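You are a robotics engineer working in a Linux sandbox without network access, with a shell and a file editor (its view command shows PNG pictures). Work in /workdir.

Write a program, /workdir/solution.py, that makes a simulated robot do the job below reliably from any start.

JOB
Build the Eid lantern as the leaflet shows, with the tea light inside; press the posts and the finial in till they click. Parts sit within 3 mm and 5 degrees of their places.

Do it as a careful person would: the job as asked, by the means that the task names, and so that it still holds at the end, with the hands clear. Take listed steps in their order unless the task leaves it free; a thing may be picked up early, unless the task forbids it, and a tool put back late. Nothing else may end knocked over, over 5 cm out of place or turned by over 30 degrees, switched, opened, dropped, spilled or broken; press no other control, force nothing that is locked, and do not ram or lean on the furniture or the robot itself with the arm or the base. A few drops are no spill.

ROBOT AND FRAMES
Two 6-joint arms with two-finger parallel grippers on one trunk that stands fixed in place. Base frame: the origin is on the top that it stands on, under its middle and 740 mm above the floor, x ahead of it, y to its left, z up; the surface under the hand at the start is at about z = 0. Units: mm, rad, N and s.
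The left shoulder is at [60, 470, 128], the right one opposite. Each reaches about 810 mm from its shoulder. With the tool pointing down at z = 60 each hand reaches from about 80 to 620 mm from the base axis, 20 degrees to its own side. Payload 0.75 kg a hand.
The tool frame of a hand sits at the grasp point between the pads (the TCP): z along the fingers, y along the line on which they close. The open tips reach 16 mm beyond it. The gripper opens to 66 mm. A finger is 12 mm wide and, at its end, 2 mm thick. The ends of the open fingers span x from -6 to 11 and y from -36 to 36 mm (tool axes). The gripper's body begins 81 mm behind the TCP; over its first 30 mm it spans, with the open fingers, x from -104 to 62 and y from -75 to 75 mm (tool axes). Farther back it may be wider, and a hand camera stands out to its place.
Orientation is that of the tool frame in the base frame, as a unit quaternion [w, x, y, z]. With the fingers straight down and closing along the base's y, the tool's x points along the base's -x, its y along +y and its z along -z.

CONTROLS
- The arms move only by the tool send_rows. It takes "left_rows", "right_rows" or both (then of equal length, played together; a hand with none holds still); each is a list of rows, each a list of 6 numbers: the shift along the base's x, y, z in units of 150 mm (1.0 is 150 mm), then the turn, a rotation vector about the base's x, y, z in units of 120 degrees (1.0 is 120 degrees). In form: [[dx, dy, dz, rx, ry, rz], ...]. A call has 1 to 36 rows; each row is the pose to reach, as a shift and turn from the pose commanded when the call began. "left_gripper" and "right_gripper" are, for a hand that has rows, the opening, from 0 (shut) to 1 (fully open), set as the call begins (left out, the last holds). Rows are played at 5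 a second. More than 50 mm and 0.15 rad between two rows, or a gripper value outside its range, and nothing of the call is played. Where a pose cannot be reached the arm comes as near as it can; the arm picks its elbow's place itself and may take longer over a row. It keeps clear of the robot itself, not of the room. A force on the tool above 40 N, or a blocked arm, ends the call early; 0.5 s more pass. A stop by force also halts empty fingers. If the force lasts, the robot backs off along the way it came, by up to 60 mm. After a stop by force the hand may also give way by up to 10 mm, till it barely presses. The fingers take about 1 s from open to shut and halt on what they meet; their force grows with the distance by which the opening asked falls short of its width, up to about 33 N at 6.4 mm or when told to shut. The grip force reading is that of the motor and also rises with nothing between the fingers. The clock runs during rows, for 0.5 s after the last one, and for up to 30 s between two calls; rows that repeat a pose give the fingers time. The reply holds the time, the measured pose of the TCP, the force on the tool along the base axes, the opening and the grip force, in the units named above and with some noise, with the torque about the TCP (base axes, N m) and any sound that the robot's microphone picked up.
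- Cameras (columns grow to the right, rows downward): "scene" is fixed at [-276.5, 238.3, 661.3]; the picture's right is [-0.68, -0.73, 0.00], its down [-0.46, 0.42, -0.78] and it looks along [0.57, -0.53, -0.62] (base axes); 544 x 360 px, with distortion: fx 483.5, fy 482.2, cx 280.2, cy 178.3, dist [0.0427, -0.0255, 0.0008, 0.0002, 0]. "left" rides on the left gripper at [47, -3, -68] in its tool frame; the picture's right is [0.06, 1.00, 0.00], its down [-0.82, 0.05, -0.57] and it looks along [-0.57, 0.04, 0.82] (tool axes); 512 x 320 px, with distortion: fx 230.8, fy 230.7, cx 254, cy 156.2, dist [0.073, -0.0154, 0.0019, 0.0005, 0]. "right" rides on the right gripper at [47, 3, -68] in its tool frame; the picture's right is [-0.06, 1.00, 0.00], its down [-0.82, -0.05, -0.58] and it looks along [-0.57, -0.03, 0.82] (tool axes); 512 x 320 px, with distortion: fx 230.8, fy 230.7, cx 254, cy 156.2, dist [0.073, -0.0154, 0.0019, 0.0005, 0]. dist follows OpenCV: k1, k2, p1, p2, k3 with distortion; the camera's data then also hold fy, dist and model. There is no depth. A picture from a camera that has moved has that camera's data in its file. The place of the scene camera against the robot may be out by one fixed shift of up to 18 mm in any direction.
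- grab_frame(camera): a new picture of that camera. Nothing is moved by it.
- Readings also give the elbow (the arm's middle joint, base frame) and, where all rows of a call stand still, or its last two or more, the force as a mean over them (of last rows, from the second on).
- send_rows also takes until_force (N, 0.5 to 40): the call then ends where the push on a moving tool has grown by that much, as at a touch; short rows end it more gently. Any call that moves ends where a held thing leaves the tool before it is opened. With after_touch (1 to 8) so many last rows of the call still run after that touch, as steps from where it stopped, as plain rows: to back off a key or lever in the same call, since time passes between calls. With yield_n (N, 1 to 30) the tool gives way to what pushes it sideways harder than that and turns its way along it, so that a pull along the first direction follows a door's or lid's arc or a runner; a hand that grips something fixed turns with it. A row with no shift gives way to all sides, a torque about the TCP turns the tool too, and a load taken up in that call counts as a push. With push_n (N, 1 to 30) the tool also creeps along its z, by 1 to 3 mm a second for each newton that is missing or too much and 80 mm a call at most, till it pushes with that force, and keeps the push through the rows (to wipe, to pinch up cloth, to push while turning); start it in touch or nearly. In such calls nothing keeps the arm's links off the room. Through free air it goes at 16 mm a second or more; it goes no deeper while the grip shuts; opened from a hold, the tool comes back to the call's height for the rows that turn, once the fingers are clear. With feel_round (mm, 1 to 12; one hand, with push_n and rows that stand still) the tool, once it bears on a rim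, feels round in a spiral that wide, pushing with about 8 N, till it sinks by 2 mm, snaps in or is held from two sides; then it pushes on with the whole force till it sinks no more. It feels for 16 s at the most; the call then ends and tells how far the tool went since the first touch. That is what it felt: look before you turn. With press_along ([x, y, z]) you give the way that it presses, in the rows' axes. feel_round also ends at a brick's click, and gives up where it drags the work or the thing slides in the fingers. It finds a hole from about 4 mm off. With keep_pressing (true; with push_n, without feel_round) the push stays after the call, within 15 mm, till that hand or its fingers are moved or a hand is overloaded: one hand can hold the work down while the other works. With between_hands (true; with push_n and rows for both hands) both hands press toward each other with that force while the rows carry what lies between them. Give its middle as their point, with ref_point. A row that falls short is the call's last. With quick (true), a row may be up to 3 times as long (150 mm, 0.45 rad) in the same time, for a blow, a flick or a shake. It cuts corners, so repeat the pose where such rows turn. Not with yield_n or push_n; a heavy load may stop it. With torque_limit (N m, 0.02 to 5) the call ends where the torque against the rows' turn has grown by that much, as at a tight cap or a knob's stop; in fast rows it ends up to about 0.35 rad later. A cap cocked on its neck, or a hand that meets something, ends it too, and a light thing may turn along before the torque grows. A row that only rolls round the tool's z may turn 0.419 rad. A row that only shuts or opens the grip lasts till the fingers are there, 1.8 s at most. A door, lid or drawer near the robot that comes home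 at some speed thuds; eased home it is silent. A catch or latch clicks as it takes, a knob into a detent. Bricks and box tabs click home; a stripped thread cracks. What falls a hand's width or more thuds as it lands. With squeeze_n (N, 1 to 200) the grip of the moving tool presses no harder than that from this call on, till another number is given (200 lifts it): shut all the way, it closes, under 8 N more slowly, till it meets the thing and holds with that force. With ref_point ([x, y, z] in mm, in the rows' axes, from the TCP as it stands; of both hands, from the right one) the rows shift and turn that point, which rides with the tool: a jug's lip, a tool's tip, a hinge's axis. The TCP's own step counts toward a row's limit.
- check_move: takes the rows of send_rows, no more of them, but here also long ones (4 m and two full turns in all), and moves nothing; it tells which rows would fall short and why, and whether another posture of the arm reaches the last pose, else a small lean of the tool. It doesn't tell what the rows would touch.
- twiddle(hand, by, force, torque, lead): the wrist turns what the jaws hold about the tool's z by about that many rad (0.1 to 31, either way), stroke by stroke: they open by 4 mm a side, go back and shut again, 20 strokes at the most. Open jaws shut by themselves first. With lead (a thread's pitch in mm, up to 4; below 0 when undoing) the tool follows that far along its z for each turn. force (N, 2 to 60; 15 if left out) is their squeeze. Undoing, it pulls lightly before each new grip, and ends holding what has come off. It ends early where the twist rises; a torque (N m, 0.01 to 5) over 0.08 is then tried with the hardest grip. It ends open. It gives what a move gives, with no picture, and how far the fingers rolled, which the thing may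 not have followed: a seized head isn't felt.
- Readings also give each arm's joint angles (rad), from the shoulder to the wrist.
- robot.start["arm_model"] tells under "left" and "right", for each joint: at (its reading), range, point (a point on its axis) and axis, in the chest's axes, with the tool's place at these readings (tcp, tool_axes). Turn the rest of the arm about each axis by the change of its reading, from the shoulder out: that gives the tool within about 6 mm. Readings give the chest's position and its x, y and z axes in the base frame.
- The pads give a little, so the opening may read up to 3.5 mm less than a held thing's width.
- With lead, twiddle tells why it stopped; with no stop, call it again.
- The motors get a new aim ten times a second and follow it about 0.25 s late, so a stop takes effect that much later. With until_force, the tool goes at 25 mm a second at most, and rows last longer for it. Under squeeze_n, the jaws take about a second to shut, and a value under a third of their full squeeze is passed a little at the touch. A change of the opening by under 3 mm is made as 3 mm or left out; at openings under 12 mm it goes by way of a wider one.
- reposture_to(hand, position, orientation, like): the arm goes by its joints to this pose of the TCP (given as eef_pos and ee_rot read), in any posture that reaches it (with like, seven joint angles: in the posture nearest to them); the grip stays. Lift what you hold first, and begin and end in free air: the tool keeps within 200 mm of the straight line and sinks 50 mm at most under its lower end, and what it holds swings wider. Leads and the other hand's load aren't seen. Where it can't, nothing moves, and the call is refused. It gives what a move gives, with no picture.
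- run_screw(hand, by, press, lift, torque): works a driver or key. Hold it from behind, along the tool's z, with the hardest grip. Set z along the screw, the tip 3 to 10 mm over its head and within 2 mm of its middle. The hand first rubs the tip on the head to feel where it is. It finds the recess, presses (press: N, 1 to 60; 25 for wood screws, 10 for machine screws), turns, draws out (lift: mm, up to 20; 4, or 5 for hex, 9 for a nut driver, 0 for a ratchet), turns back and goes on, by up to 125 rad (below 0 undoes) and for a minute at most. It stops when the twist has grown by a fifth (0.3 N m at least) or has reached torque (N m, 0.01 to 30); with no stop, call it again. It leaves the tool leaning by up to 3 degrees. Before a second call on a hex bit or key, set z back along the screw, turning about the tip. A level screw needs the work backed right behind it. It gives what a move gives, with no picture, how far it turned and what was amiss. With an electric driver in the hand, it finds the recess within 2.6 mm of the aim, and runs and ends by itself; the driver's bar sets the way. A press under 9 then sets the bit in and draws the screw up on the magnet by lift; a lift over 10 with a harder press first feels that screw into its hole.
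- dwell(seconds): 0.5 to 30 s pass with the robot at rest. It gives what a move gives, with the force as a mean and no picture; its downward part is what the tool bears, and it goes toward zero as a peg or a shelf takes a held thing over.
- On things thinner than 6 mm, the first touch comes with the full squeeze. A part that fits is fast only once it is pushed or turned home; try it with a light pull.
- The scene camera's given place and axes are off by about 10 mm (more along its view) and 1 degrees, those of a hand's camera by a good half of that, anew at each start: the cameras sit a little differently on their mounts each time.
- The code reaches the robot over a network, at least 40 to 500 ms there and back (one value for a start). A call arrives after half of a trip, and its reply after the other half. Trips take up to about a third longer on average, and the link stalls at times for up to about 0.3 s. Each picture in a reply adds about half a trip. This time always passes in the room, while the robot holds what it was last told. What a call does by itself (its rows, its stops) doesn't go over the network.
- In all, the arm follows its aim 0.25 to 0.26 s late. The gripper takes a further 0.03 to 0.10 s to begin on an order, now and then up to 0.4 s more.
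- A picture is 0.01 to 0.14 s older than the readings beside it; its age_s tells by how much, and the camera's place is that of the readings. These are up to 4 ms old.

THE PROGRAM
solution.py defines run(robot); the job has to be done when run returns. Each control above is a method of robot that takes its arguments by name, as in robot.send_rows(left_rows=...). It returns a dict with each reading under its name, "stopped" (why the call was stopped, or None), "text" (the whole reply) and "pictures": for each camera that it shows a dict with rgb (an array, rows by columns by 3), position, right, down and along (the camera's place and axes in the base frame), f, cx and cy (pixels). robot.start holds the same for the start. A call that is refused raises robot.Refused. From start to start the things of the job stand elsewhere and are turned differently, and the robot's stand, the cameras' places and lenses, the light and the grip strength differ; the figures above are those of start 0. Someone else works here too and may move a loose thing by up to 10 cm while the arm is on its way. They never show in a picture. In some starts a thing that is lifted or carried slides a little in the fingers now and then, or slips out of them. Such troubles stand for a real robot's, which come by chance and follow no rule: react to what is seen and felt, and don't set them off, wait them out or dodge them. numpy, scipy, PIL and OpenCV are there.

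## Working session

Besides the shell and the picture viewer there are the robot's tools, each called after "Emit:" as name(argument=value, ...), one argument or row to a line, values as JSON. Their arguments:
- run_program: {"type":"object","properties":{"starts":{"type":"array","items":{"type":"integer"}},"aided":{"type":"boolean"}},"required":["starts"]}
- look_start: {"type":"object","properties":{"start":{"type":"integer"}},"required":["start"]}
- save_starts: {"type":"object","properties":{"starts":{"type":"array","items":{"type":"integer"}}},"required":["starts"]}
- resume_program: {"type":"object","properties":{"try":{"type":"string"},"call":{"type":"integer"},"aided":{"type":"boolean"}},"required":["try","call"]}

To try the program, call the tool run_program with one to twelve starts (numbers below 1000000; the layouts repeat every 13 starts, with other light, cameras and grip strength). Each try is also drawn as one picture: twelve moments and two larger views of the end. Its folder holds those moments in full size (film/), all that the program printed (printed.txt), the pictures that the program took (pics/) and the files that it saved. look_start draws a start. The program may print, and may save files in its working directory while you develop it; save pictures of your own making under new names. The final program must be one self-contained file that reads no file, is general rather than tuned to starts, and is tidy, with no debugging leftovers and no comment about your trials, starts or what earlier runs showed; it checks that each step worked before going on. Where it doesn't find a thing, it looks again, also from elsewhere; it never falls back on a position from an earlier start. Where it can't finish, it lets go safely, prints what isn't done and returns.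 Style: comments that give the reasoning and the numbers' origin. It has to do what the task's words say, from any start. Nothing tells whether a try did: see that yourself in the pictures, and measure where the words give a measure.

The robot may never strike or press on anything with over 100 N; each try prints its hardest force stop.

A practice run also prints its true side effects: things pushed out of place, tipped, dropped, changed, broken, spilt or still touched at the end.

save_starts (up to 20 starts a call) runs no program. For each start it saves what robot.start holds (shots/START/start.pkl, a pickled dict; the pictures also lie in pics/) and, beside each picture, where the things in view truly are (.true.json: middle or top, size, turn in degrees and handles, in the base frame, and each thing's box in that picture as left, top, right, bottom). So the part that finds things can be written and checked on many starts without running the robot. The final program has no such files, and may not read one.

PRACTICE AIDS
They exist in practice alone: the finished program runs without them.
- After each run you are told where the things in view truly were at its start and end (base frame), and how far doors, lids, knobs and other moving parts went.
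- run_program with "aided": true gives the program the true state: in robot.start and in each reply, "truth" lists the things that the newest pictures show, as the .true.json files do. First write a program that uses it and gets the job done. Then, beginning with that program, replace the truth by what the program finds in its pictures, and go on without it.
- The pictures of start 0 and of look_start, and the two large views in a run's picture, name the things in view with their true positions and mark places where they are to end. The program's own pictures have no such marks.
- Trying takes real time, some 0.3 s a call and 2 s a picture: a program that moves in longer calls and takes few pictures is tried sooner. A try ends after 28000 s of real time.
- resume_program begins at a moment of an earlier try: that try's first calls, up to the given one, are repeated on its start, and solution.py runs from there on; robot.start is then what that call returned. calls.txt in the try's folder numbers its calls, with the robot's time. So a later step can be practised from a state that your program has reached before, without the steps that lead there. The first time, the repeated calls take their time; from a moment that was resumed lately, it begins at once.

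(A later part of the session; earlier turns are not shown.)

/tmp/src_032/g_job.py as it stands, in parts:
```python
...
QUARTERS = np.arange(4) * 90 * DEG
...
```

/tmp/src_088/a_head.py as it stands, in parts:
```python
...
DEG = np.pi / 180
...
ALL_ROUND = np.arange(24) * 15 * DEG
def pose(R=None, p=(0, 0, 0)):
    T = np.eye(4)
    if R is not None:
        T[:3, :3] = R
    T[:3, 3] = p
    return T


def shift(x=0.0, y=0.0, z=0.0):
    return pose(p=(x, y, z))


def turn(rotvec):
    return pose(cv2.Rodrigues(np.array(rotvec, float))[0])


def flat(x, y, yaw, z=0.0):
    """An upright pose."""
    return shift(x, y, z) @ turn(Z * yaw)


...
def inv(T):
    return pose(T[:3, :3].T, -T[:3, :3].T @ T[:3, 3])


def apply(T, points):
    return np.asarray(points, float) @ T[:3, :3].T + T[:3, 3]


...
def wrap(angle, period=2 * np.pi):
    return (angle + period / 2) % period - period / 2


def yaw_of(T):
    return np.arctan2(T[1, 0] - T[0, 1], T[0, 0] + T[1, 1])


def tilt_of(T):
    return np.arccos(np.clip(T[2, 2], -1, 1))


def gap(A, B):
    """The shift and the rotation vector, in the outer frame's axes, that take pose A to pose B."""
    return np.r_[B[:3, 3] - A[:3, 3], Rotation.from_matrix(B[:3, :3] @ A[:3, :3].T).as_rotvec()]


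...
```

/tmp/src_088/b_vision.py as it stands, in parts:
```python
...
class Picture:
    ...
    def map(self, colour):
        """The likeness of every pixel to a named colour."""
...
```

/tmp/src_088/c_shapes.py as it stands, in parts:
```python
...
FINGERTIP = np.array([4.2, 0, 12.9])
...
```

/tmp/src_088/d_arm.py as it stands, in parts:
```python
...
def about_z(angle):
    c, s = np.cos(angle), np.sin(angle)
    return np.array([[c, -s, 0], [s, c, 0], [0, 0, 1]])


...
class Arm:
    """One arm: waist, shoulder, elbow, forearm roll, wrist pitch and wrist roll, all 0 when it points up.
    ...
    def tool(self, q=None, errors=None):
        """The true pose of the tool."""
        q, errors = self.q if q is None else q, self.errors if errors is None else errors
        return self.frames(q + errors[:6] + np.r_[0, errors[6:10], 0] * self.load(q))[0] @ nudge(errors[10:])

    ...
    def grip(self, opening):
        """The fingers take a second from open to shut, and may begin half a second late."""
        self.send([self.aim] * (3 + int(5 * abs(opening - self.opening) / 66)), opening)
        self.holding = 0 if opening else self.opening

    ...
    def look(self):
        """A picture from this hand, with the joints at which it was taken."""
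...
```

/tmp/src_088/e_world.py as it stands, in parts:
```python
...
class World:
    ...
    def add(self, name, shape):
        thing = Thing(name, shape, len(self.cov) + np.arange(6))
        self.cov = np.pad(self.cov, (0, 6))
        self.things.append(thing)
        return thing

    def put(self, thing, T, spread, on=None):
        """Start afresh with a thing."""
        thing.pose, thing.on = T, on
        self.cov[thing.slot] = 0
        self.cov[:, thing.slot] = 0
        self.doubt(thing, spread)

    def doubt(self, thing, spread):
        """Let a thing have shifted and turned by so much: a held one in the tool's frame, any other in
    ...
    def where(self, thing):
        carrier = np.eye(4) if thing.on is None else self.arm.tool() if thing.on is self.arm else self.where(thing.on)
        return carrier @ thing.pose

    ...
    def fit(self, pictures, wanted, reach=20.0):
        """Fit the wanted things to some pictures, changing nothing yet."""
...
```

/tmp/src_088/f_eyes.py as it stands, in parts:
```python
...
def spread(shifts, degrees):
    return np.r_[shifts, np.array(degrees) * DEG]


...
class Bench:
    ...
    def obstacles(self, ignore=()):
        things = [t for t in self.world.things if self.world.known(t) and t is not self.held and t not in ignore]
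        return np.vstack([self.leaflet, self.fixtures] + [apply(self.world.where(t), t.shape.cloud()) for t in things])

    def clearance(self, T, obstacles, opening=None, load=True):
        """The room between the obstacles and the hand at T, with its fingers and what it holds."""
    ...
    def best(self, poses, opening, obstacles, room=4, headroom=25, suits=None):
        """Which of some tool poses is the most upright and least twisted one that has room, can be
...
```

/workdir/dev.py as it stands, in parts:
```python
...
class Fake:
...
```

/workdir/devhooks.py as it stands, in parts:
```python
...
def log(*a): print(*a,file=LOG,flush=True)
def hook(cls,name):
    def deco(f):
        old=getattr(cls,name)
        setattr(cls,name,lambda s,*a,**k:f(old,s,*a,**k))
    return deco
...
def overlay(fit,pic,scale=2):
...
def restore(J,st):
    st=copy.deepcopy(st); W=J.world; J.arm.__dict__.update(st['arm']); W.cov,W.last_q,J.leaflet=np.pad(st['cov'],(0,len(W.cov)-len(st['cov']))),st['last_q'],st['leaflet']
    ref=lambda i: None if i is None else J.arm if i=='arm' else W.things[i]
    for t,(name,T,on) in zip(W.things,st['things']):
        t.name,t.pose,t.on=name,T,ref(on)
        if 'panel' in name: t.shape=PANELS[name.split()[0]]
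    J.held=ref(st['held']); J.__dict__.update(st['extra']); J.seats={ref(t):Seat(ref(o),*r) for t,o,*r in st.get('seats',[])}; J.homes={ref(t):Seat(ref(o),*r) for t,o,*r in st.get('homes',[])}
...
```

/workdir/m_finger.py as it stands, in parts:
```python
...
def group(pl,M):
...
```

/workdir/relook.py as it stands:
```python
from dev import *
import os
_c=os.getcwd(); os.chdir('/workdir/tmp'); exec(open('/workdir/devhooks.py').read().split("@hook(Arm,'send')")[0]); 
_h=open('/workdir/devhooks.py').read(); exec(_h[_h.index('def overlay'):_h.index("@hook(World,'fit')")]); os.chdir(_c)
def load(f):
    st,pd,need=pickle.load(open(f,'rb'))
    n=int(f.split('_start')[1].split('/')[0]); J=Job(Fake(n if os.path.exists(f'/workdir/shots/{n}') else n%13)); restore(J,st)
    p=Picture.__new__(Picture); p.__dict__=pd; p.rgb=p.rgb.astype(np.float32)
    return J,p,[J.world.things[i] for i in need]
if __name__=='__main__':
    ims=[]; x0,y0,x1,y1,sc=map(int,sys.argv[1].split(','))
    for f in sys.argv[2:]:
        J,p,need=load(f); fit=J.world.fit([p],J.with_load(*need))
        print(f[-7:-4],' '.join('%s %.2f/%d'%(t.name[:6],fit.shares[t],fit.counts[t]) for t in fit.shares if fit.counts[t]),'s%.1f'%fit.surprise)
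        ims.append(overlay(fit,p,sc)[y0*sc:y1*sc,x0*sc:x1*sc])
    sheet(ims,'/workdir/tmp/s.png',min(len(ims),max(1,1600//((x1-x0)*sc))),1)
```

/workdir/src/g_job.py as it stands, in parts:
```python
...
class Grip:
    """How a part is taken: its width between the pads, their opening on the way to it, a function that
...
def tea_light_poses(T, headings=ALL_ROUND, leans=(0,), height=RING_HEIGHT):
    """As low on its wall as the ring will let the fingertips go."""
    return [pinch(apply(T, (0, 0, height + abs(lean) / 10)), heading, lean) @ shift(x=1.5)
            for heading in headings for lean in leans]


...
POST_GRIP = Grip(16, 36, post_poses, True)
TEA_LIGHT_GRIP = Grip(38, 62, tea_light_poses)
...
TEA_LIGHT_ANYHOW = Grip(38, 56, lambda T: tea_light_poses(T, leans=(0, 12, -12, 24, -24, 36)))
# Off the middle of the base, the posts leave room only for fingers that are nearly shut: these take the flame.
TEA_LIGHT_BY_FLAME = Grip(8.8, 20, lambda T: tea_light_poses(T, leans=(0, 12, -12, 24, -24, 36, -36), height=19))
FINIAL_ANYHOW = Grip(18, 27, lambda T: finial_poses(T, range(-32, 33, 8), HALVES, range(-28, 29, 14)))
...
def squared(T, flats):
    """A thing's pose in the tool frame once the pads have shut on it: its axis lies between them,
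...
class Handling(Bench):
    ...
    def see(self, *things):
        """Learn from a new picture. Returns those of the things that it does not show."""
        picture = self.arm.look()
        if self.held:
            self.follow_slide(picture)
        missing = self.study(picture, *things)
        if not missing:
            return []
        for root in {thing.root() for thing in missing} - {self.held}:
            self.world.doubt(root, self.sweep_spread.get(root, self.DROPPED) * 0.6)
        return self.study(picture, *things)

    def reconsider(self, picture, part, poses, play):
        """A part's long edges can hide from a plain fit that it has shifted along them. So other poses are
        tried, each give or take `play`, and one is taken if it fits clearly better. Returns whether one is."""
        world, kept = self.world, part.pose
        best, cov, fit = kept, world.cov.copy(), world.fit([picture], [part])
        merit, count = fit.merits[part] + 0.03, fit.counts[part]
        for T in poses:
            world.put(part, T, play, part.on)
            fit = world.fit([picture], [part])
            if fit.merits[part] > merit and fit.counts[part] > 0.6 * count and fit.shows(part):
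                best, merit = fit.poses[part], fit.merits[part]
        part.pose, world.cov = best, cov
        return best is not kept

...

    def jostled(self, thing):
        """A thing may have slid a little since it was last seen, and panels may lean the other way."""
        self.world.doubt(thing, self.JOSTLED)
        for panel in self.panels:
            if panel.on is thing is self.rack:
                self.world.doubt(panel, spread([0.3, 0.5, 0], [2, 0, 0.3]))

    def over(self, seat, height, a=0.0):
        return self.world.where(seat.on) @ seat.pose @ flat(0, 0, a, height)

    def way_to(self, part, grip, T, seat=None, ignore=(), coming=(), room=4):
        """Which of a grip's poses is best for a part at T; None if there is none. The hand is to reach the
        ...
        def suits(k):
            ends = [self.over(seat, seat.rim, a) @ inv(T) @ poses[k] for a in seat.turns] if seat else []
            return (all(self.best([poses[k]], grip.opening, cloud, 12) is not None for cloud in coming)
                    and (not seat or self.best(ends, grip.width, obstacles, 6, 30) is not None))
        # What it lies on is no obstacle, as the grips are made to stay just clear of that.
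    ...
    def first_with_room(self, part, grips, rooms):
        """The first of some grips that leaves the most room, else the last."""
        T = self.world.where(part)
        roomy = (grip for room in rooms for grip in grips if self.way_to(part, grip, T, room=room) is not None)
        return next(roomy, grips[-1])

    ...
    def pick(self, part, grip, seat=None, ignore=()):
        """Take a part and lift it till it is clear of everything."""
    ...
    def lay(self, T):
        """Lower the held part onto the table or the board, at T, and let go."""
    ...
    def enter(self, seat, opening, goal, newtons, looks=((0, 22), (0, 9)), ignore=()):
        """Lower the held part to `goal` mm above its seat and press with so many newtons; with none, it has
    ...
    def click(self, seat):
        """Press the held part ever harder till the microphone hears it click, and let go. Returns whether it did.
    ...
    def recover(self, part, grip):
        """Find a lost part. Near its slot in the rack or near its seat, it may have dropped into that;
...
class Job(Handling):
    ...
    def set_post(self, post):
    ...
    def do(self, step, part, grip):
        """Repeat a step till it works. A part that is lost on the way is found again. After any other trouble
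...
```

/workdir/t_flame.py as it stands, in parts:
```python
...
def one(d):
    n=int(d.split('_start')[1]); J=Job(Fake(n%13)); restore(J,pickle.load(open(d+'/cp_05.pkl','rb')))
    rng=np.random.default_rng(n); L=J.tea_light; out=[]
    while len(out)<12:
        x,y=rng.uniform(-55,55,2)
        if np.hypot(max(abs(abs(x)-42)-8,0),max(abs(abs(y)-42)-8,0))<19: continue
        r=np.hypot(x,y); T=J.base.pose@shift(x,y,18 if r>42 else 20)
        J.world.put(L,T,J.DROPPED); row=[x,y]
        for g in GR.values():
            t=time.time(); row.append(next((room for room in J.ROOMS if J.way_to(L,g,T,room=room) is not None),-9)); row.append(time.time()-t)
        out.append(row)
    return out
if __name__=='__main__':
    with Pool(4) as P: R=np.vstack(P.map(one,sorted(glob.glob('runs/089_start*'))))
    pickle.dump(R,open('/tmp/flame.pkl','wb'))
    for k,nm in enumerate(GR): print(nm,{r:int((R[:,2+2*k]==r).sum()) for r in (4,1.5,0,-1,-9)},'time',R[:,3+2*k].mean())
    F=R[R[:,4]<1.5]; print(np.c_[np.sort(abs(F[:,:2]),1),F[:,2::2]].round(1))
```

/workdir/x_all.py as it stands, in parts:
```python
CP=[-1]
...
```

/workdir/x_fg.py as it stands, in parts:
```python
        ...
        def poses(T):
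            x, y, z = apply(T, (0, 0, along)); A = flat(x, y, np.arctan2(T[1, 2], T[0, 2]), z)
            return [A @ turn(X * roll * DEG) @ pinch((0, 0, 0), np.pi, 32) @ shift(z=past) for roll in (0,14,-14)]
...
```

View /tmp/c1.png

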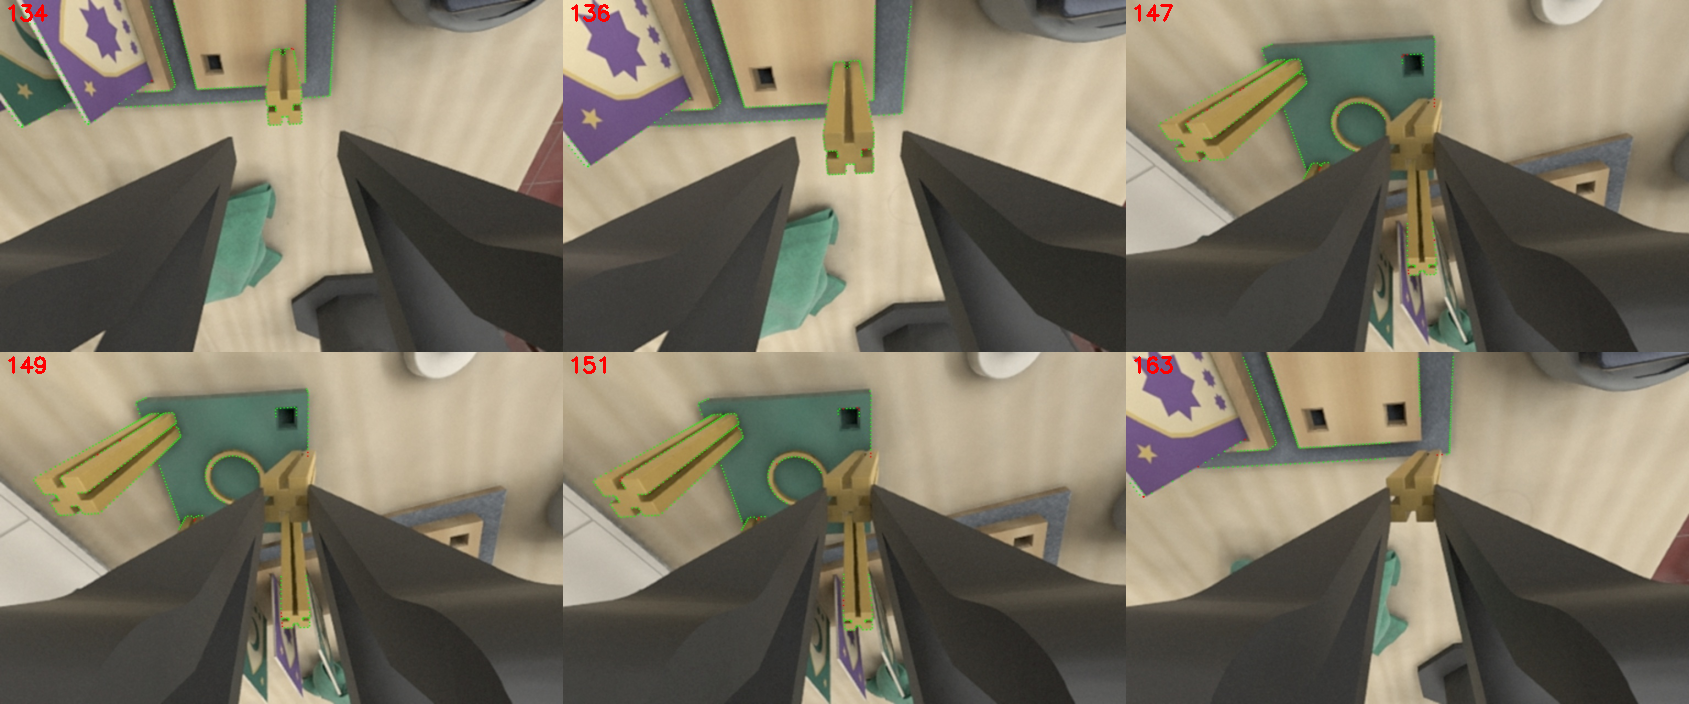

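```bash
cd /workdir && cat > t_sw.py <<'EOF'
from relook import *
import time
J,p,need=load('runs/092_start9009/look_147.pkl'); part=J.held; W=J.world; T0=part.pose.copy(); up=J.arm.tool()[2,:3]
cov=W.cov.copy(); rows=[]; t=time.time()
for drop in (0,6,12,18,24):
    for a in range(-40,41,8):
        T=shift(*FINGERTIP)@turn(Y*a*DEG)@shift(*-FINGERTIP)@shift(*-drop*up)@squared(T0,True)
        W.cov=cov.copy(); W.put(part,T,spread([2,0.15,3],[0.3,4,0.3]),J.arm); f=W.fit([p],[part])
        P=f.poses[part]; rows.append((drop,a,f.merits[part],f.shares[part],f.counts[part],*apply(inv(P),FINGERTIP),gap(T0,P)[4]/DEG))
print(time.time()-t); R=np.array(rows); print(R[np.argsort(-R[:,2])][:14]); print(apply(inv(T0),FINGERTIP))
EOF
python3 t_sw.py; d=runs/092_start9012; awk '$1>=278 && $1<=300' $d/log.txt | cut -c1-200; python3 - <<'EOF'
import cv2,glob
import numpy as np
F=sorted(glob.glob('/workdir/runs/092_start9012/fit_2[78]*.jpg')+glob.glob('/workdir/runs/092_start9012/fit_29*.jpg'))
F=[f for f in F if 279<=int(f[-7:-4])<=299][:3]
ims=[]
for f in F:
    im=cv2.resize(cv2.imread(f),None,fx=0.55,fy=0.55,interpolation=cv2.INTER_AREA); cv2.putText(im,f[-7:-4],(5,20),0,0.7,(0,0,255),2); ims.append(im)
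cv2.imwrite('/tmp/c1.png',np.hstack(ims))
EOF
```

```text
4.021084308624268
[[ 24.   -24.     0.19   0.55  73.    -0.13  -0.15  97.86 -20.67]
 [ 24.   -16.     0.18   0.52  79.     0.07  -0.19  98.67 -20.46]
 [ 18.   -16.     0.18   0.54  84.    -0.21  -0.16  97.4  -20.62]
 [ 18.   -24.     0.18   0.5   88.    -0.34  -0.15  96.85 -20.81]
 [ 12.   -16.     0.16   0.5   90.    -0.41  -0.14  96.4  -20.72]
 [ 12.   -24.     0.15   0.51  81.    -0.49  -0.1   96.   -20.86]
 [ 18.    -8.     0.15   0.44  81.    -0.42  -0.16  97.21 -15.24]
 [ 24.    -8.     0.14   0.45  75.    -0.04  -0.2   98.25 -15.08]
 [ 24.   -40.     0.14   0.39  77.    -1.95  -0.24  96.03 -36.69]
 [ 18.   -32.     0.13   0.43  84.    -0.14  -0.17  96.03 -30.  ]
 [ 24.   -32.     0.13   0.47  77.     0.12  -0.12  98.65 -29.61]
 [  6.   -24.     0.13   0.47  81.    -0.74  -0.04  94.71 -21.  ]
 [ 18.   -40.     0.12   0.38  79.    -1.8   -0.19  95.01 -36.63]
 [ 12.   -32.     0.12   0.41  85.    -0.26  -0.13  94.73 -30.19]]
[ 0.11 -0.   74.32]
278   look base 0.93/116 post 0.91/201 post 0.89/222 s3.0 MISSING ['tea light']  -> tool [ 441.9 -209.   123. ]
278   look base 0.93/116 post 0.92/201 post 0.90/222 s0.3 MISSING ['tea light']  -> tool [ 441.9 -209.   123. ]
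278   !! SEARCH tea light
280  429.5 travel   tool [ 421.2 -242.1  113. ] F [3.2 1.5 0.2] o20.0  
281   look tea li 0.94/69 s1.1   -> tool [ 420.5 -243.1  112.4]
282  430.9 straight tool [ 420.2 -242.    72.9] F [0.1 0.6 1.6] o20.2  
283   look tea li 0.89/85 s1.8   -> tool [ 420.1 -242.    72.9]
284  432.0 straight tool [ 421.1 -241.7   61.2] F [0.5 0.4 1.3] o20.0  
285  433.1 inch     tool [ 421.6 -241.2   57.3] F [0.6 0.  0.9] o20.0  
286  434.0 inch     tool [ 422.5 -240.6   56. ] F [ 0.9 -0.5  1. ] o20.0  
287  435.1 inch     tool [ 421.5 -241.    52.1] F [1.  0.4 1.9] o20.0  
288  436.6 grip     tool [ 421.2 -239.9   52.5] F [-0.9  0.2  5.5] o10.4  
289  438.4 straight held [ -8.42 -31.2   38.02] [ 0.41 -1.65  6.65] F [ 0.2  0.4 -3.7] o8.0  
291  452.6 travel   held [  58.25 -136.57   27.57] [-0.47 -0.02 -7.7 ] F [ 1.1 -0.6  8.2] o7.8  
292   !! SLIDE tea light [ 0.83 -2.52  0.55  2.75  0.69  1.82]
292   look tea li 0.87/79 s0.3  grip [-0.06 -0.05 -0.04  0.1  -0.29  0.06] -> held [  55.5  -136.07   27.11] [ 2.83  0.13 -8.38]
293  454.1 straight held [  58.41 -134.16   28.38] [-0.18 -1.02 -8.45] F [-4.4 -5.8 36.9] o8.3  
294  455.1 inch     held [  58.72 -133.41   29.24] [-0.44 -1.25 -8.58] F [ 0.3 -0.2  2.9] o8.1 stopped in row 2 (right hand): the force on the tool passed its limit at 41 N (the readings are from afte
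295  456.3 relax    held [  58.72 -133.41   29.24] [-0.44 -1.25 -8.58] F [-0.5 -0.4 -1.4] o8.1  stops so far: 1, the hardest at 41 N
296  457.7 grip     held [  60.05 -133.46   30.18] [-0.59 -1.27 -8.69] F [ 1.  -0.  -1.2] o19.0  stops so far: 1, the hardest at 41 N
297  459.4 rise     tool [ 488.7 -357.4  114.5] F [-0.1 -0.1 -1.3] o19.0  stops so far: 1, the hardest at 41 N
299  462.4 travel   tool [ 479.8 -353.4   75.1] F [-3.5 -1.9 -0.5] o61.7  stops so far: 1, the hardest at 41 N
300   look tea li 0.20/119 s2.5 MISSING ['tea light', 'tea light']  -> tool [ 479.6 -354.    74.9]
300   look tea li 0.43/136 s6.8 MISSING ['tea light', 'tea light']  -> tool [ 479.6 -354.    74.9]
300   !! SEARCH tea light
```

View /tmp/c1.png

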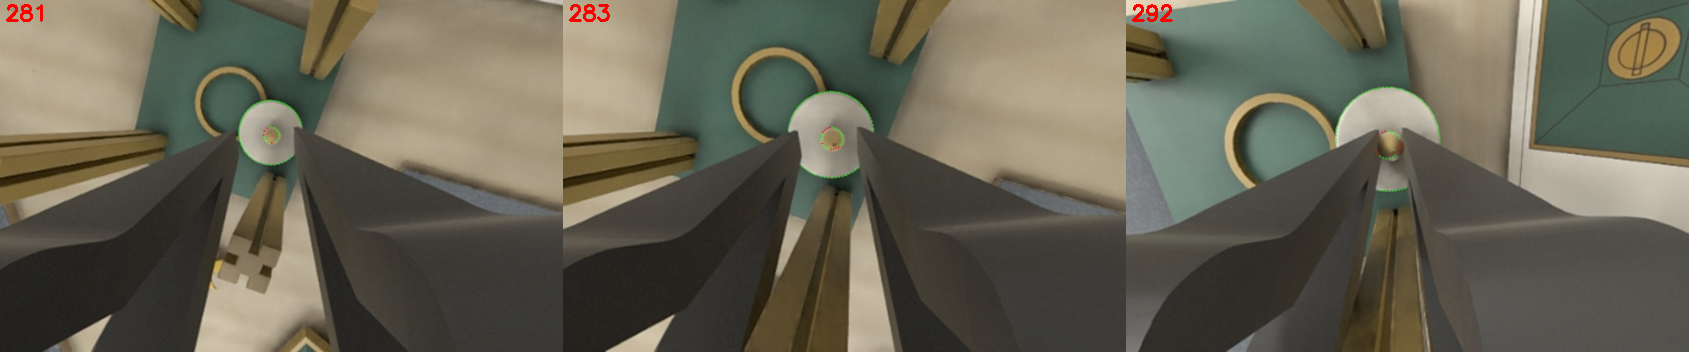

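```bash
cd /workdir && cat > t_sw.py <<'EOF'
from relook import *
import time
for n in (147,163):
  J,p,need=load('runs/092_start9009/look_%d.pkl'%n); part=J.held; W=J.world; T0=part.pose.copy(); up=J.arm.tool()[2,:3]
  cov=W.cov.copy(); rows=[]; t=time.time()
  for drop in (8,16,24):
    for a in range(-30,31,15):
        T=shift(*FINGERTIP)@turn(Y*a*DEG)@shift(*-FINGERTIP)@shift(*-drop*up)@squared(T0,True)
        W.cov=cov.copy(); W.put(part,T,spread([3,1,4],[4,7,4]),J.arm); f=W.fit([p],[part])
        W.put(part,f.poses[part],spread([3,1,4],[4,7,4])/2,J.arm); f2=W.fit([p],[part])
        P=f.poses[part]; rows.append((drop,a,f.merits[part],f.shares[part],f.counts[part],f2.merits[part],f2.shares[part],*apply(inv(P),FINGERTIP),*gap(T0,P)[3:]/DEG))
        if (drop,a)==(24,-15): cv2.imwrite('/tmp/o%d.png'%n,overlay(f2,p,5)[5*70:5*190,5*210:5*330])
  print(time.time()-t); R=np.array(rows); print(R[np.argsort(-R[:,2])][:6])
cv2.imwrite('/tmp/c1.png',np.hstack([cv2.imread('/tmp/o147.png'),cv2.imread('/tmp/o163.png')]))
EOF
python3 t_sw.py
```

```text
3.52960205078125
[[ 16.     0.     0.28   0.89  89.     0.3    0.88  -0.06  -0.03  97.84  -7.12 -15.13  -1.06]
 [ 24.   -15.     0.27   0.88  89.     0.31   0.87  -0.18   0.05  97.49  -6.79 -15.51  -0.78]
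 [ 16.   -15.     0.27   0.87  89.     0.31   0.87  -0.34   0.11  97.    -6.78 -15.59  -0.78]
 [ 16.   -30.     0.23   0.66  68.     0.22   0.56   0.05  -0.52  97.99  -2.05 -25.01   1.39]
 [ 24.   -30.     0.22   0.64  67.     0.23   0.64   0.17  -0.53  98.73  -2.   -24.91   1.24]
 [  8.   -30.     0.13   0.33  94.     0.13   0.41  -1.23   0.7   87.83  -1.78 -28.28   1.67]]
3.3539679050445557
[[ 16.   -15.     0.34   0.94  89.     0.29   0.84  -0.1   -0.06  97.86  -6.8  -15.2   -0.82]
 [  8.   -15.     0.33   0.96  89.     0.3    0.86  -0.34   0.03  97.12  -6.68 -15.49  -0.77]
 [ 24.   -15.     0.3    0.76  85.     0.3    0.82   0.06  -0.14  98.33  -5.72 -15.96  -0.48]
 [ 16.   -30.     0.29   0.83  71.     0.31   0.77   0.21  -0.39  99.11  -2.02 -24.34   0.75]
 [ 24.   -30.     0.28   0.75  65.     0.31   0.77   0.23  -0.42  99.36  -2.03 -24.32   1.09]
 [  8.   -30.     0.25   0.68  71.     0.27   0.76   0.13  -0.46  98.62  -2.15 -27.75   1.16]]
```

View /tmp/c1.png

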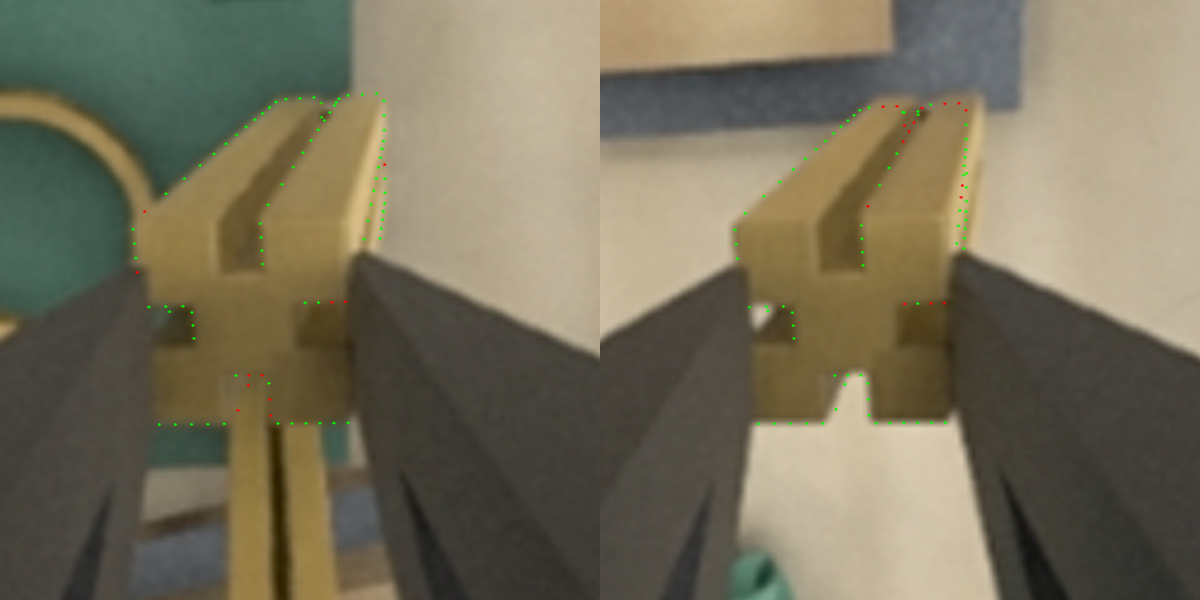

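```bash
cd /workdir && python3 - <<'EOF'
import glob,re,collections,os
C=collections.Counter(); L=[]
for f in sorted(glob.glob('runs/0[6-9]*_start*/log.txt')):
    if '092_start9009' in f: continue
    seen=set()
    for l in open(f):
        m=re.match(r'\s*(\d+)\s+look.*MISSING (\[.*?\]) grip',l)
        if m and m.group(1) not in seen:
            seen.add(m.group(1)); L.append((f[5:-8],int(m.group(1)),m.group(2),os.path.exists(f[:-7]+'look_%03d.pkl'%int(m.group(1)))))
for x in L: C[x[2]]+=1
print(C); print(len(glob.glob('runs/0[6-9]*_start*/log.txt')))
print([x for x in L if 'post' in x[2] or 'panel' in x[2]])
EOF
```

```text
Counter({"['tea light']": 21, "['roof']": 1, "['base']": 1})
106
[]
```

```bash
cd /workdir && python3 - <<'EOF'
p='src/g_job.py'; s=open(p).read()
def rep(a,b):
    global s
    assert s.count(a)==1,(s.count(a),a); s=s.replace(a,b)
rep('''        if not missing:
            return []
        for root in''','''        if not missing:
            return []
        if self.held in missing and self.held in self.posts + self.panels:
            self.follow_slip(picture)
        for root in''')
rep('''    def reconsider(self, picture, part, poses, play):
''','''    def reconsider(self, picture, part, poses, play, least_count=0.6):
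''')
rep('''fit.counts[part] > 0.6 * count and''','''fit.counts[part] > least_count * count and''')
rep('''    def jostled(self, thing):
''','''    def follow_slip(self, picture):
        """A long part that has slipped may have been caught again by its very end, where it can hang askew."""
        part, up = self.held, self.arm.tool()[2, :3]
        swings = [shift(*FINGERTIP) @ turn(Y * a * DEG) @ shift(*-FINGERTIP) for a in range(-30, 31, 15)]
        poses = [swing @ shift(*-drop * up) @ part.pose for swing in swings for drop in (0, 8, 16, 24)]
        if self.reconsider(picture, part, poses, spread([3, 1, 4], [4, 7, 4]), 0.3):
            self.world.doubt(part, spread([1, 0.5, 1], [1.5, 1.5, 1.5]))

    def jostled(self, thing):
''')
rep('''            return (all(self.best([poses[k]], grip.opening, cloud, 12) is not None for cloud in coming)
''','''            # The fingers' roots lie 12 mm farther apart than their tips, and must not shut on anything else.
            return (self.clearance(poses[k], standing, 0, False) > room
                    and all(self.best([poses[k]], grip.opening, cloud, 12) is not None for cloud in coming)
''')
open(p,'w').write(s)
EOF
grep -n "def way_to(" -A22 src/g_job.py
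cat > x_sw.py <<'EOF'
RESUME='/workdir/runs/092_start9009/look_147.pkl'; CALL=147; FIRST=6
def prelude(J):
    post=J.held; seat=J.seats[post]; J.earlier_clicks=J.arm.clicks
    def step(post):
        if J.held:
            J.enter(seat,36,5,8); return J.click(seat)
        return J.set_post(post)
    try: ok=step(post)
    except (Lost,Trouble) as e: ok=False; log('!! first try',repr(e))
    log('!! clicked',ok)
    if not ok: J.do(J.set_post,post,POST_GRIP)
    J.to_do=[]
EOF
./build.sh x_all.py x_sw.py; sed -i 's/^GR=.*/GR={"fl":TEA_LIGHT_BY_FLAME,"any":TEA_LIGHT_ANYHOW}/; /fl2/d' t_flame.py; sed -i 's/F=R\[R\[:,4\]<1.5\]/F=R[R[:,2]<0]/; s/len(out)<12/len(out)<8/; s/Pool(4)/Pool(2)/' t_flame.py; (python3 t_flame.py > /tmp/flame.txt 2>&1 &) ; sed -n 147p runs/092_start9009/calls.txt
```

```text
193:    def way_to(self, part, grip, T, seat=None, ignore=(), coming=(), room=4):
194-        """Which of a grip's poses is best for a part at T; None if there is none. The hand is to reach the
195-        seat with it, and to be 12 mm clear of obstacles yet to come, as pressing drags the base that far."""
196-        obstacles, poses = self.obstacles([part, *ignore]), grip.poses(T)
197-
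198-        def suits(k):
199-            ends = [self.over(seat, seat.rim, a) @ inv(T) @ poses[k] for a in seat.turns] if seat else []
200-            # The fingers' roots lie 12 mm farther apart than their tips, and must not shut on anything else.
201-            return (self.clearance(poses[k], standing, 0, False) > room
202-                    and all(self.best([poses[k]], grip.opening, cloud, 12) is not None for cloud in coming)
203-                    and (not seat or self.best(ends, grip.width, obstacles, 6, 30) is not None))
204-        # What it lies on is no obstacle, as the grips are made to stay just clear of that.
205-        under = (np.linalg.norm(obstacles[:, :2] - T[:2, 3], axis=1) < 6) & (obstacles[:, 2] < T[2, 3] + 5)
206-        standing = obstacles[obstacles[:, 2] > obstacles[under, 2].max(initial=0) + 1]
207-        return self.best(poses, grip.opening, standing, room, suits=suits)
208-
209-    def first_with_room(self, part, grips, rooms):
210-        """The first of some grips that leaves the most room, else the last."""
211-        T = self.world.where(part)
212-        roomy = (grip for room in rooms for grip in grips if self.way_to(part, grip, T, room=room) is not None)
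213-        return next(roomy, grips[-1])
214-
215-    def take(self, part, grip, seat=None, ignore=()):
2439 solution.py
147 195.1 s grab_frame
```

Emit:
resume_program(
  try="092_start9009",
  call=147,
)

```text
start 9009: the program ran to its end; ended at 224 s after 20 calls; force stops 0; side effects: none; picture: runs/093_start9009/film.png
truly, at the start (base frame, mm): lantern base middle [360.0, -145.0, 11.0], turned -20.0 degrees; green lantern panel middle [330.0, 8.0, 57.0], turned -94.0 degrees; purple lantern panel middle [296.0, 11.0, 57.0], turned -94.0 degrees; purple lantern panel middle [228.0, 16.0, 57.0], turned -94.0 degrees; green lantern panel middle [262.0, 14.0, 57.0], turned -94.0 degrees; battery tea light middle [132.0, -168.0, 18.0], turned -154.0 degrees; lantern roof middle [305.0, -445.0, 37.0], turned -145.0 degrees; lantern post middle [125.0, 53.0, 65.0], turned -94.0 degrees; lantern post middle [121.0, -3.0, 65.0], turned -94.0 degrees; lantern post middle [180.0, 48.0, 65.0], turned -94.0 degrees; lantern post middle [176.0, -8.0, 65.0], turned -94.0 degrees; crescent finial middle [378.0, -265.0, 9.0], turned 87.0 degrees; lantern parts rack middle [218.0, 17.0, 11.0], turned -94.0 degrees; green t-shirt middle [254.0, 258.0, 23.0], its own corners (two of the hem, then the upper outer ends) [[165.0, 238.0, 2.0], [235.0, 179.0, 15.0], [309.0, 170.0, 11.0], [219.0, 359.0, 1.0]], the middle of its top edge [361.0, 225.0, 14.0], 24% lying open; lantern parts board middle [282.0, -347.0, 10.0], turned -95.0 degrees; lantern leaflet middle [569.0, -170.0, 133.0], turned -90.0 degrees
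truly, at the end (base frame, mm): lantern base middle [286.0, -140.0, 11.0], turned -19.0 degrees; green lantern panel middle [337.0, 5.0, 56.0], turned -94.0 degrees; purple lantern panel middle [303.0, 7.0, 56.0], turned -94.0 degrees; purple lantern panel middle [238.0, 12.0, 57.0], turned -94.0 degrees; green lantern panel middle [269.0, 9.0, 56.0], turned -94.0 degrees; battery tea light middle [132.0, -168.0, 18.0], turned -154.0 degrees; lantern roof middle [305.0, -445.0, 37.0], turned -145.0 degrees; lantern post middle [233.0, -166.0, 62.0], turned -110.0 degrees; lantern post middle [260.0, -87.0, 62.0], turned -110.0 degrees; lantern post middle [312.0, -193.0, 62.0], turned -109.0 degrees; lantern post middle [340.0, -114.0, 62.0], turned -110.0 degrees; crescent finial middle [271.0, -329.0, 17.0], turned 96.0 degrees; green t-shirt middle [254.0, 258.0, 23.0], its own corners (two of the hem, then the upper outer ends) [[165.0, 238.0, 2.0], [235.0, 179.0, 15.0], [309.0, 170.0, 11.0], [219.0, 359.0, 1.0]], the middle of its top edge [361.0, 225.0, 14.0], 24% lying open; lantern parts rack middle [226.0, 12.0, 11.0], turned -94.0 degrees; lantern parts board middle [282.0, -347.0, 10.0], turned -95.0 degrees; lantern leaflet middle [569.0, -170.0, 133.0], turned -90.0 degrees
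built
```

```bash
cd /workdir && cut -c1-210 runs/093_start9009/log.txt; sleep 100; cat /tmp/flame.txt; grep -n "SEARCH tea\|recovered\|grip for" runs/092_start9012/log.txt; ls runs/092_start9012/look_2[78]*
```

```text
148  196.3 travel   held [-41.41 -42.68  51.93] [ 0.11 -0.01 -0.08] F [-0.4 -0.2  0. ] o14.9  
149   look base 0.92/88 post 0.80/15 post 0.97/207 post 0.96/46 s1.4 MISSING ['post'] grip [0. 0. 0. 0. 0. 0.] -> held [-41.09 -42.04  51.88] [ 0.18 -0.02  0.  ]
149   look base 0.92/108 post 0.80/15 post 0.98/207 post 0.99/77 post 0.92/90 s1.3  grip [-0.01 -0.01 -0.    0.03 -0.02 -0.08] -> held [-53.58 -17.11  32.78] [-6.96 15.16  2.11]
150  201.9 straight held [-42.25 -40.94  39.75] [-0.06  0.43  0.  ] F [-0.7 -2.3 -0.6] o14.9  
151   look base 0.98/62 post 0.99/161 post 0.98/129 post 0.95/94 s2.1  grip [-0.1   0.05  0.15 -0.12  0.02  0.32] -> held [-42.09 -40.97  39.34] [-0.11  0.47 -0.43]
152  203.4 inch     held [-41.67 -39.33  39.33] [-0.02  0.71 -0.4 ] F [ 0.9 -1.4  0.3] o14.9  
153  204.4 inch     held [-41.86 -38.03  37.8 ] [-0.06  1.03 -0.41] F [ 0.4 -0.3  0.4] o14.9  
154  205.4 inch     held [-41.72 -37.88  36.38] [ 0.01  1.11 -0.41] F [0.7 1.3 1. ] o14.9  
155  206.4 inch     held [-41.91 -39.15  32.6 ] [-0.05  1.02 -0.46] F [0.2 0.4 0. ] o14.9  
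156  207.7 inch     held [-42.01 -39.73  30.8 ] [ 0.05  0.95 -0.47] F [-1.1  0.5  0.6] o14.9  
157  208.7 inch     held [-41.66 -40.26  28.92] [ 0.09  0.8  -0.65] F [0.2 0.2 1.2] o14.9  
158  209.7 inch     held [-41.92 -40.59  26.1 ] [ 0.06  0.94 -0.52] F [-0.7  0.2  0.4] o14.9  
159  210.7 inch     held [-42.01 -40.63  25.  ] [ 0.06  0.94 -0.53] F [1.  0.6 1.7] o14.9  
160  211.7 inch     held [-42.1 -41.   23.2] [ 0.07  0.94 -0.55] F [0.3 0.1 1.2] o14.9  
161  213.1 push     held [-43.   -41.07  19.93] [-0.06  0.91 -0.69] F [0.1 0.4 7.1] o14.9  
162   look base 0.98/55 post 0.94/205 post 0.99/177 post 0.91/91 s1.7  grip [ 0.82 -0.74  0.46  0.31  0.6   0.27] -> held [-42.54 -42.12  19.42] [ 0.25  0.28 -0.97]
163  215.4 push     held [-42.22 -40.89  18.39] [ 0.35  0.55 -0.93] F [ 0.2  0.3 14.9] o14.9  heard: snap
164  218.3 relax    held [-42.26 -41.11  18.49] [ 0.35  0.55 -0.93] F [-0.5 -0.9 -0.2] o14.9  
165  220.1 grip     held [-43.48 -40.68  18.22] [ 0.1   0.61 -1.03] F [0.  0.9 0.2] o36.0  
166  221.9 rise     tool [ 226.6 -153.   172.9] F [ 1.3 -0.1 -2.3] o36.0  
!! clicked True
167  224.0 rise     tool [ 225.8 -153.6  254.5] F [-1.7 -2.4 -1.6] o36.0  
fl {4: 17, 1.5: 26, 0: 28, -1: 11, -9: 14} time 1.6758571614821751
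any {4: 0, 1.5: 5, 0: 1, -1: 17, -9: 73} time 2.1861724679668746
[[ 0.1 24.3 -9.  -9. ]
 [11.4 29.7 -9.  -9. ]
 [17.  24.6 -1.  -9. ]
 [13.8 38.2 -9.  -9. ]
 [ 8.3 41.9 -1.  -9. ]
 [ 0.5 43.7 -9.  -9. ]
 [ 6.3 25.6 -1.  -9. ]
 [11.4 23.1 -1.  -1. ]
 [ 3.8 36.5 -9.  -9. ]
 [ 0.9 23.6 -1.  -9. ]
 [ 0.4 28.1 -9.  -9. ]
 [16.4 16.8 -1.  -9. ]
 [ 6.7 28.  -1.  -9. ]
 [ 2.1 36.8 -1.  -9. ]
 [ 6.  28.  -9.  -9. ]
 [ 7.7 38.6 -9.  -9. ]
 [ 6.2 29.2 -9.  -9. ]
 [13.8 46.  -9.  -9. ]
 [ 1.4 27.  -1.  -9. ]
 [12.2 39.  -1.  -9. ]
 [13.8 32.6 -9.  -9. ]
 [ 4.8 28.5 -9.  -9. ]
 [ 5.6 25.  -1.  -9. ]
 [ 8.5 27.7 -9.  -9. ]
 [ 9.9 36.6 -9.  -9. ]]
17:   grip for finial 0 [ 332.67 -213.78    7.15]
182:171   !! SEARCH tea light
184:   !! recovered at [ 12.9  -54.35  35.27] tilt 1 on None true [([-3.1, -52.2, 35.7], 0)]
185:   grip for tea light 0 [ 445.65 -263.85   17.54]
235:213   !! SEARCH tea light
237:   !! recovered at [-11.21  -2.6   36.13] tilt 91 on None true [([-25.0, 1.2, 35.7], 92)]
238:   grip for tea light 6 [ 442.64 -218.98   36.58]
259:233   !! SEARCH tea light
261:   grip for tea light 0 [ 488.06 -376.13   18.95]
284:254   !! SEARCH tea light
315:278   !! SEARCH tea light
317:   !! recovered at [ -7.22 -30.87  38.51] tilt 6 on None true [([-24.2, -28.1, 38.7], 9)]
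318:   grip for tea light 1 [ 428.92 -238.1    20.88]
344:300   !! SEARCH tea light
runs/092_start9012/look_272.pkl
runs/092_start9012/look_274.pkl
runs/092_start9012/look_276.pkl
runs/092_start9012/look_278.pkl
runs/092_start9012/look_281.pkl
runs/092_start9012/look_283.pkl
```

```bash
cd /workdir && cat > t_flame2.py <<'EOF'
from relook import *
import glob,time
from multiprocessing import Pool
Arm.balks=lambda s,*a:False
def one(d):
    n=int(d.split('_start')[1]); J=Job(Fake(n%13)); restore(J,pickle.load(open(d+'/cp_05.pkl','rb')))
    rng=np.random.default_rng(n); L=J.tea_light; out=[]; by=yaw_of(J.base.pose)
    GR=[Grip(8.8,17,lambda T:tea_light_poses(T,leans=(0,12,-12,24,-24,36,-36,48,-48),height=20)),
        Grip(8.8,17,lambda T:tea_light_poses(T,by+ALL_ROUND,leans=(0,8,-8,16,-16,24,-24,36,-36,48,-48),height=20))]
    while len(out)<4:
        x,y=about_z(rng.integers(4)*np.pi/2)[:2,:2]@(rng.uniform(22,46),rng.uniform(-14,14))
        if np.hypot(max(abs(abs(x)-42)-8,0),max(abs(abs(y)-42)-8,0))<19: continue
        r=np.hypot(x,y); T=J.base.pose@shift(x,y,18 if r>42 else 20)
        J.world.put(L,T,J.DROPPED); row=[*np.sort(np.abs([x,y])),wrap(np.arctan2(*(T[:2,3]-J.base.pose[:2,3])[::-1])-np.arctan2(*(J.base.pose[:2,3]-J.arm.shoulder[:2])[::-1]))/DEG]
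        for g in GR:
            for room in J.ROOMS:
                k=J.way_to(L,g,T,room=room)
                if k is not None: break
            else: row+=[-9,0,0]; continue
            U=g.poses(T)[k]; row+=[room,np.degrees(np.arcsin(U[2,0])),wrap(np.arctan2(U[1,1],U[0,1])-by,np.pi/2)/DEG]
        out.append(row)
    return out
if __name__=='__main__':
    with Pool(2) as P: R=np.vstack(P.map(one,sorted(glob.glob('runs/089_start*'))))
    np.set_printoptions(precision=0)
    for k in range(2): print({r:int((R[:,3+3*k]==r).sum()) for r in (4,1.5,0,-1,-9)})
    print(R[np.argsort(abs(R[:,2]))])
EOF
time python3 t_flame2.py
```

```text
{4: 11, 1.5: 11, 0: 12, -1: 7, -9: 7}
{4: 15, 1.5: 10, 0: 10, -1: 5, -9: 8}
[[   9.   39.  -28.   -9.    0.    0.   -9.    0.    0.]
 [   2.   28.   28.    0.   12.   -7.    0.    8.  -15.]
 [  13.   31.  -28.    0.  -36.  -24.    0.   -8.  -30.]
 [   1.   38.   37.    0.  -36.    1.    2.  -36.    0.]
 [   1.   27.  -42.   -1.   12.   -7.   -1.    8.  -15.]
 [   7.   26.  -44.   -1.   -0.  -33.    0.   -0.  -30.]
 [   9.   45.   45.    2.  -36.    8.    0.  -24.   30.]
 [   6.   23.   47.    0.   -0.  -22.    0.  -16.    0.]
 [  11.   34.   49.   -9.    0.    0.   -9.    0.    0.]
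 [  11.   43.   49.    2.   48.    3.    2.   48.    0.]
 [  11.   29.  -55.   -1.  -36.  -20.   -1.   -8.  -30.]
 [  10.   30.  -56.   -1.  -36.  -20.   -9.    0.    0.]
 [  12.   33.   59.   -9.    0.    0.   -1.   -8.  -30.]
 [  14.   40.  -60.   -1.  -12.   38.   -9.    0.    0.]
 [   7.   39.  -64.   -9.    0.    0.   -9.    0.    0.]
 [   5.   31.   65.   -9.    0.    0.   -9.    0.    0.]
 [   2.   41.  -65.   -9.    0.    0.   -9.    0.    0.]
 [  10.   42.  -67.    4.   48.    3.    4.   48.   15.]
 [  10.   39.   71.   -1.  -24.  -22.   -1.  -24.  -30.]
 [   7.   39.  -84.   -9.    0.    0.   -9.    0.    0.]
 [   3.   28.   97.    2.   48.   -2.    2.   48.   -0.]
 [   9.   24.  100.    2.   -0.   27.    0.   -0.   30.]
 [  10.   31.  108.    0.   36.  -17.    2.   48.  -15.]
 [   6.   28.  109.   -1.   36.   12.    0.   48.   -0.]
 [  10.   24. -109.    0.   -0.  -22.    2.   -0.  -30.]
 [   6.   24.  110.    0.   -0.   31.    2.   -0.   30.]
 [   5.   46.  112.    4.  -36.   -5.    4.  -36.    0.]
 [   5.   25.  113.    0.   48.    3.    0.   -0.   30.]
 [   1.   38.  113.    2.   36.    4.    2.  -36.    0.]
 [  12.   38. -115.    2.   36.  -23.    4.   48.  -15.]
 [  10.   36. -116.    4.   48.   -8.    4.  -48.  -15.]
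 [   5.   38. -125.    4.   48.   -8.    4.   48.    0.]
 [   6.   23.  125.    0.   -0.   22.    2.   -0.   30.]
 [  12.   33.  127.    2.   48.    8.    4.   48.   15.]
 [   1.   43.  127.    4.   36.    8.    4.   36.    0.]
 [  12.   46. -130.    4.   48.  -14.    4.   48.  -15.]
 [   2.   30.  133.    2.   48.   -7.    2.   48.    0.]
 [   9.   43.  133.    4.   48.  -22.    4.   48.  -15.]
 [  13.   38.  141.    2.   36.  -22.    4.   48.  -15.]
 [   1.   39. -142.    4.   48.   -7.    4.   36.   -0.]
 [  13.   43.  146.    4.   36.  -24.    4.  -36.  -15.]
 [  13.   35.  146.    2.   48.  -12.    2.   48.  -15.]
 [   8.   26.  147.    0.   48.   -7.    0.   -0.  -30.]
 [   6.   42. -150.    4.  -48.    4.    4.  -48.    0.]
 [  12.   34. -160.    2.   48.   21.    4.   48.   15.]
 [   7.   28. -172.    0.   48.    4.   -1.   -0.   30.]
 [   3.   43. -175.    4.   48.  -17.    4.   48.  -15.]
 [   0.   24. -178.    0.   12.   13.    0.    8.   15.]]
real	1m6.155s
user	2m8.823s
sys	0m0.104s
```

```bash
cd /workdir && python3 - <<'EOF'
p='src/g_job.py'; s=open(p).read()
def rep(a,b):
    global s
    assert s.count(a)==1,(s.count(a),a); s=s.replace(a,b)
rep('''Grip(8.8, 20, lambda T: tea_light_poses(T, leans=(0, 12, -12, 24, -24, 36, -36), height=19))''','''Grip(8.8, 18, lambda T: tea_light_poses(T, leans=range(-48, 49, 12), height=20))''')
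open(p,'w').write(s)
EOF
cat > x_lset.py <<'EOF'
@hook(Job,'make_room')
def _(old,s):
    L=s.tea_light; rng=np.random.default_rng(int(abs(s.base.pose[0,3]*1000))%100000)
    while True:
        x,y=about_z(rng.integers(4)*np.pi/2)[:2,:2]@(rng.uniform(6,46),rng.uniform(-16,16))
        if np.hypot(max(abs(abs(x)-42)-8,0),max(abs(abs(y)-42)-8,0))>22: break
    def stage(L):
        s.pick(L,s.first_with_room(L,[TEA_LIGHT_GRIP,TEA_LIGHT_ANYHOW],s.ROOMS))
        lies=[s.base.pose@flat(x,y,a,21) for a in ALL_ROUND]
        k=s.best([T@inv(L.pose) for T in lies],50,s.obstacles([s.base]))
        s.lay(lies[k]); return True
    s.do(stage,L,TEA_LIGHT_GRIP); log('   !! STAGED at %.0f %.0f'%(x,y)); CP[0]=1
def true_light(s):
    tr=[t for t in s.robot.truth or [] if 'tea' in t['name']]; b=[t for t in s.robot.truth or [] if 'base' in t['name']]
    return [((np.array(t['centre'])-b[0]['centre']).round(1).tolist(),t['tilt']) for t in tr if b]
@hook(Handling,'take')
def _(old,s,part,grip,*a,**k):
    old(s,part,grip,*a,**k)
    if part is s.tea_light: log('   !! took light, width',grip.width,'opening %.1f'%s.arm.opening,'hand tilt %.0f'%(180-tilt_of(s.arm.tool())/DEG))
@hook(Job,'assemble')
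def _(old,s):
    L=s.tea_light; s.to_do=list(s.posts); old(s)
    square_on = Grip(38, 52, lambda T: tea_light_poses(T, yaw_of(s.base.pose) + QUARTERS, height=9))
    s.world.put(L,s.over(s.seats[L],30),s.DROPPED); s.recover(L,TEA_LIGHT_GRIP)
    T=inv(s.base.pose)@s.world.where(L); log('   !! recovered at',apply(T,(0,0,18)),'tilt %.0f'%(tilt_of(T)/DEG),'on',L.on and L.on.name,'true',true_light(s))
    s.to_do=[L]; old(s); log('   !! end',true_light(s))
EOF
./build.sh x_all.py x_lset.py
```

```text
2453 solution.py
```

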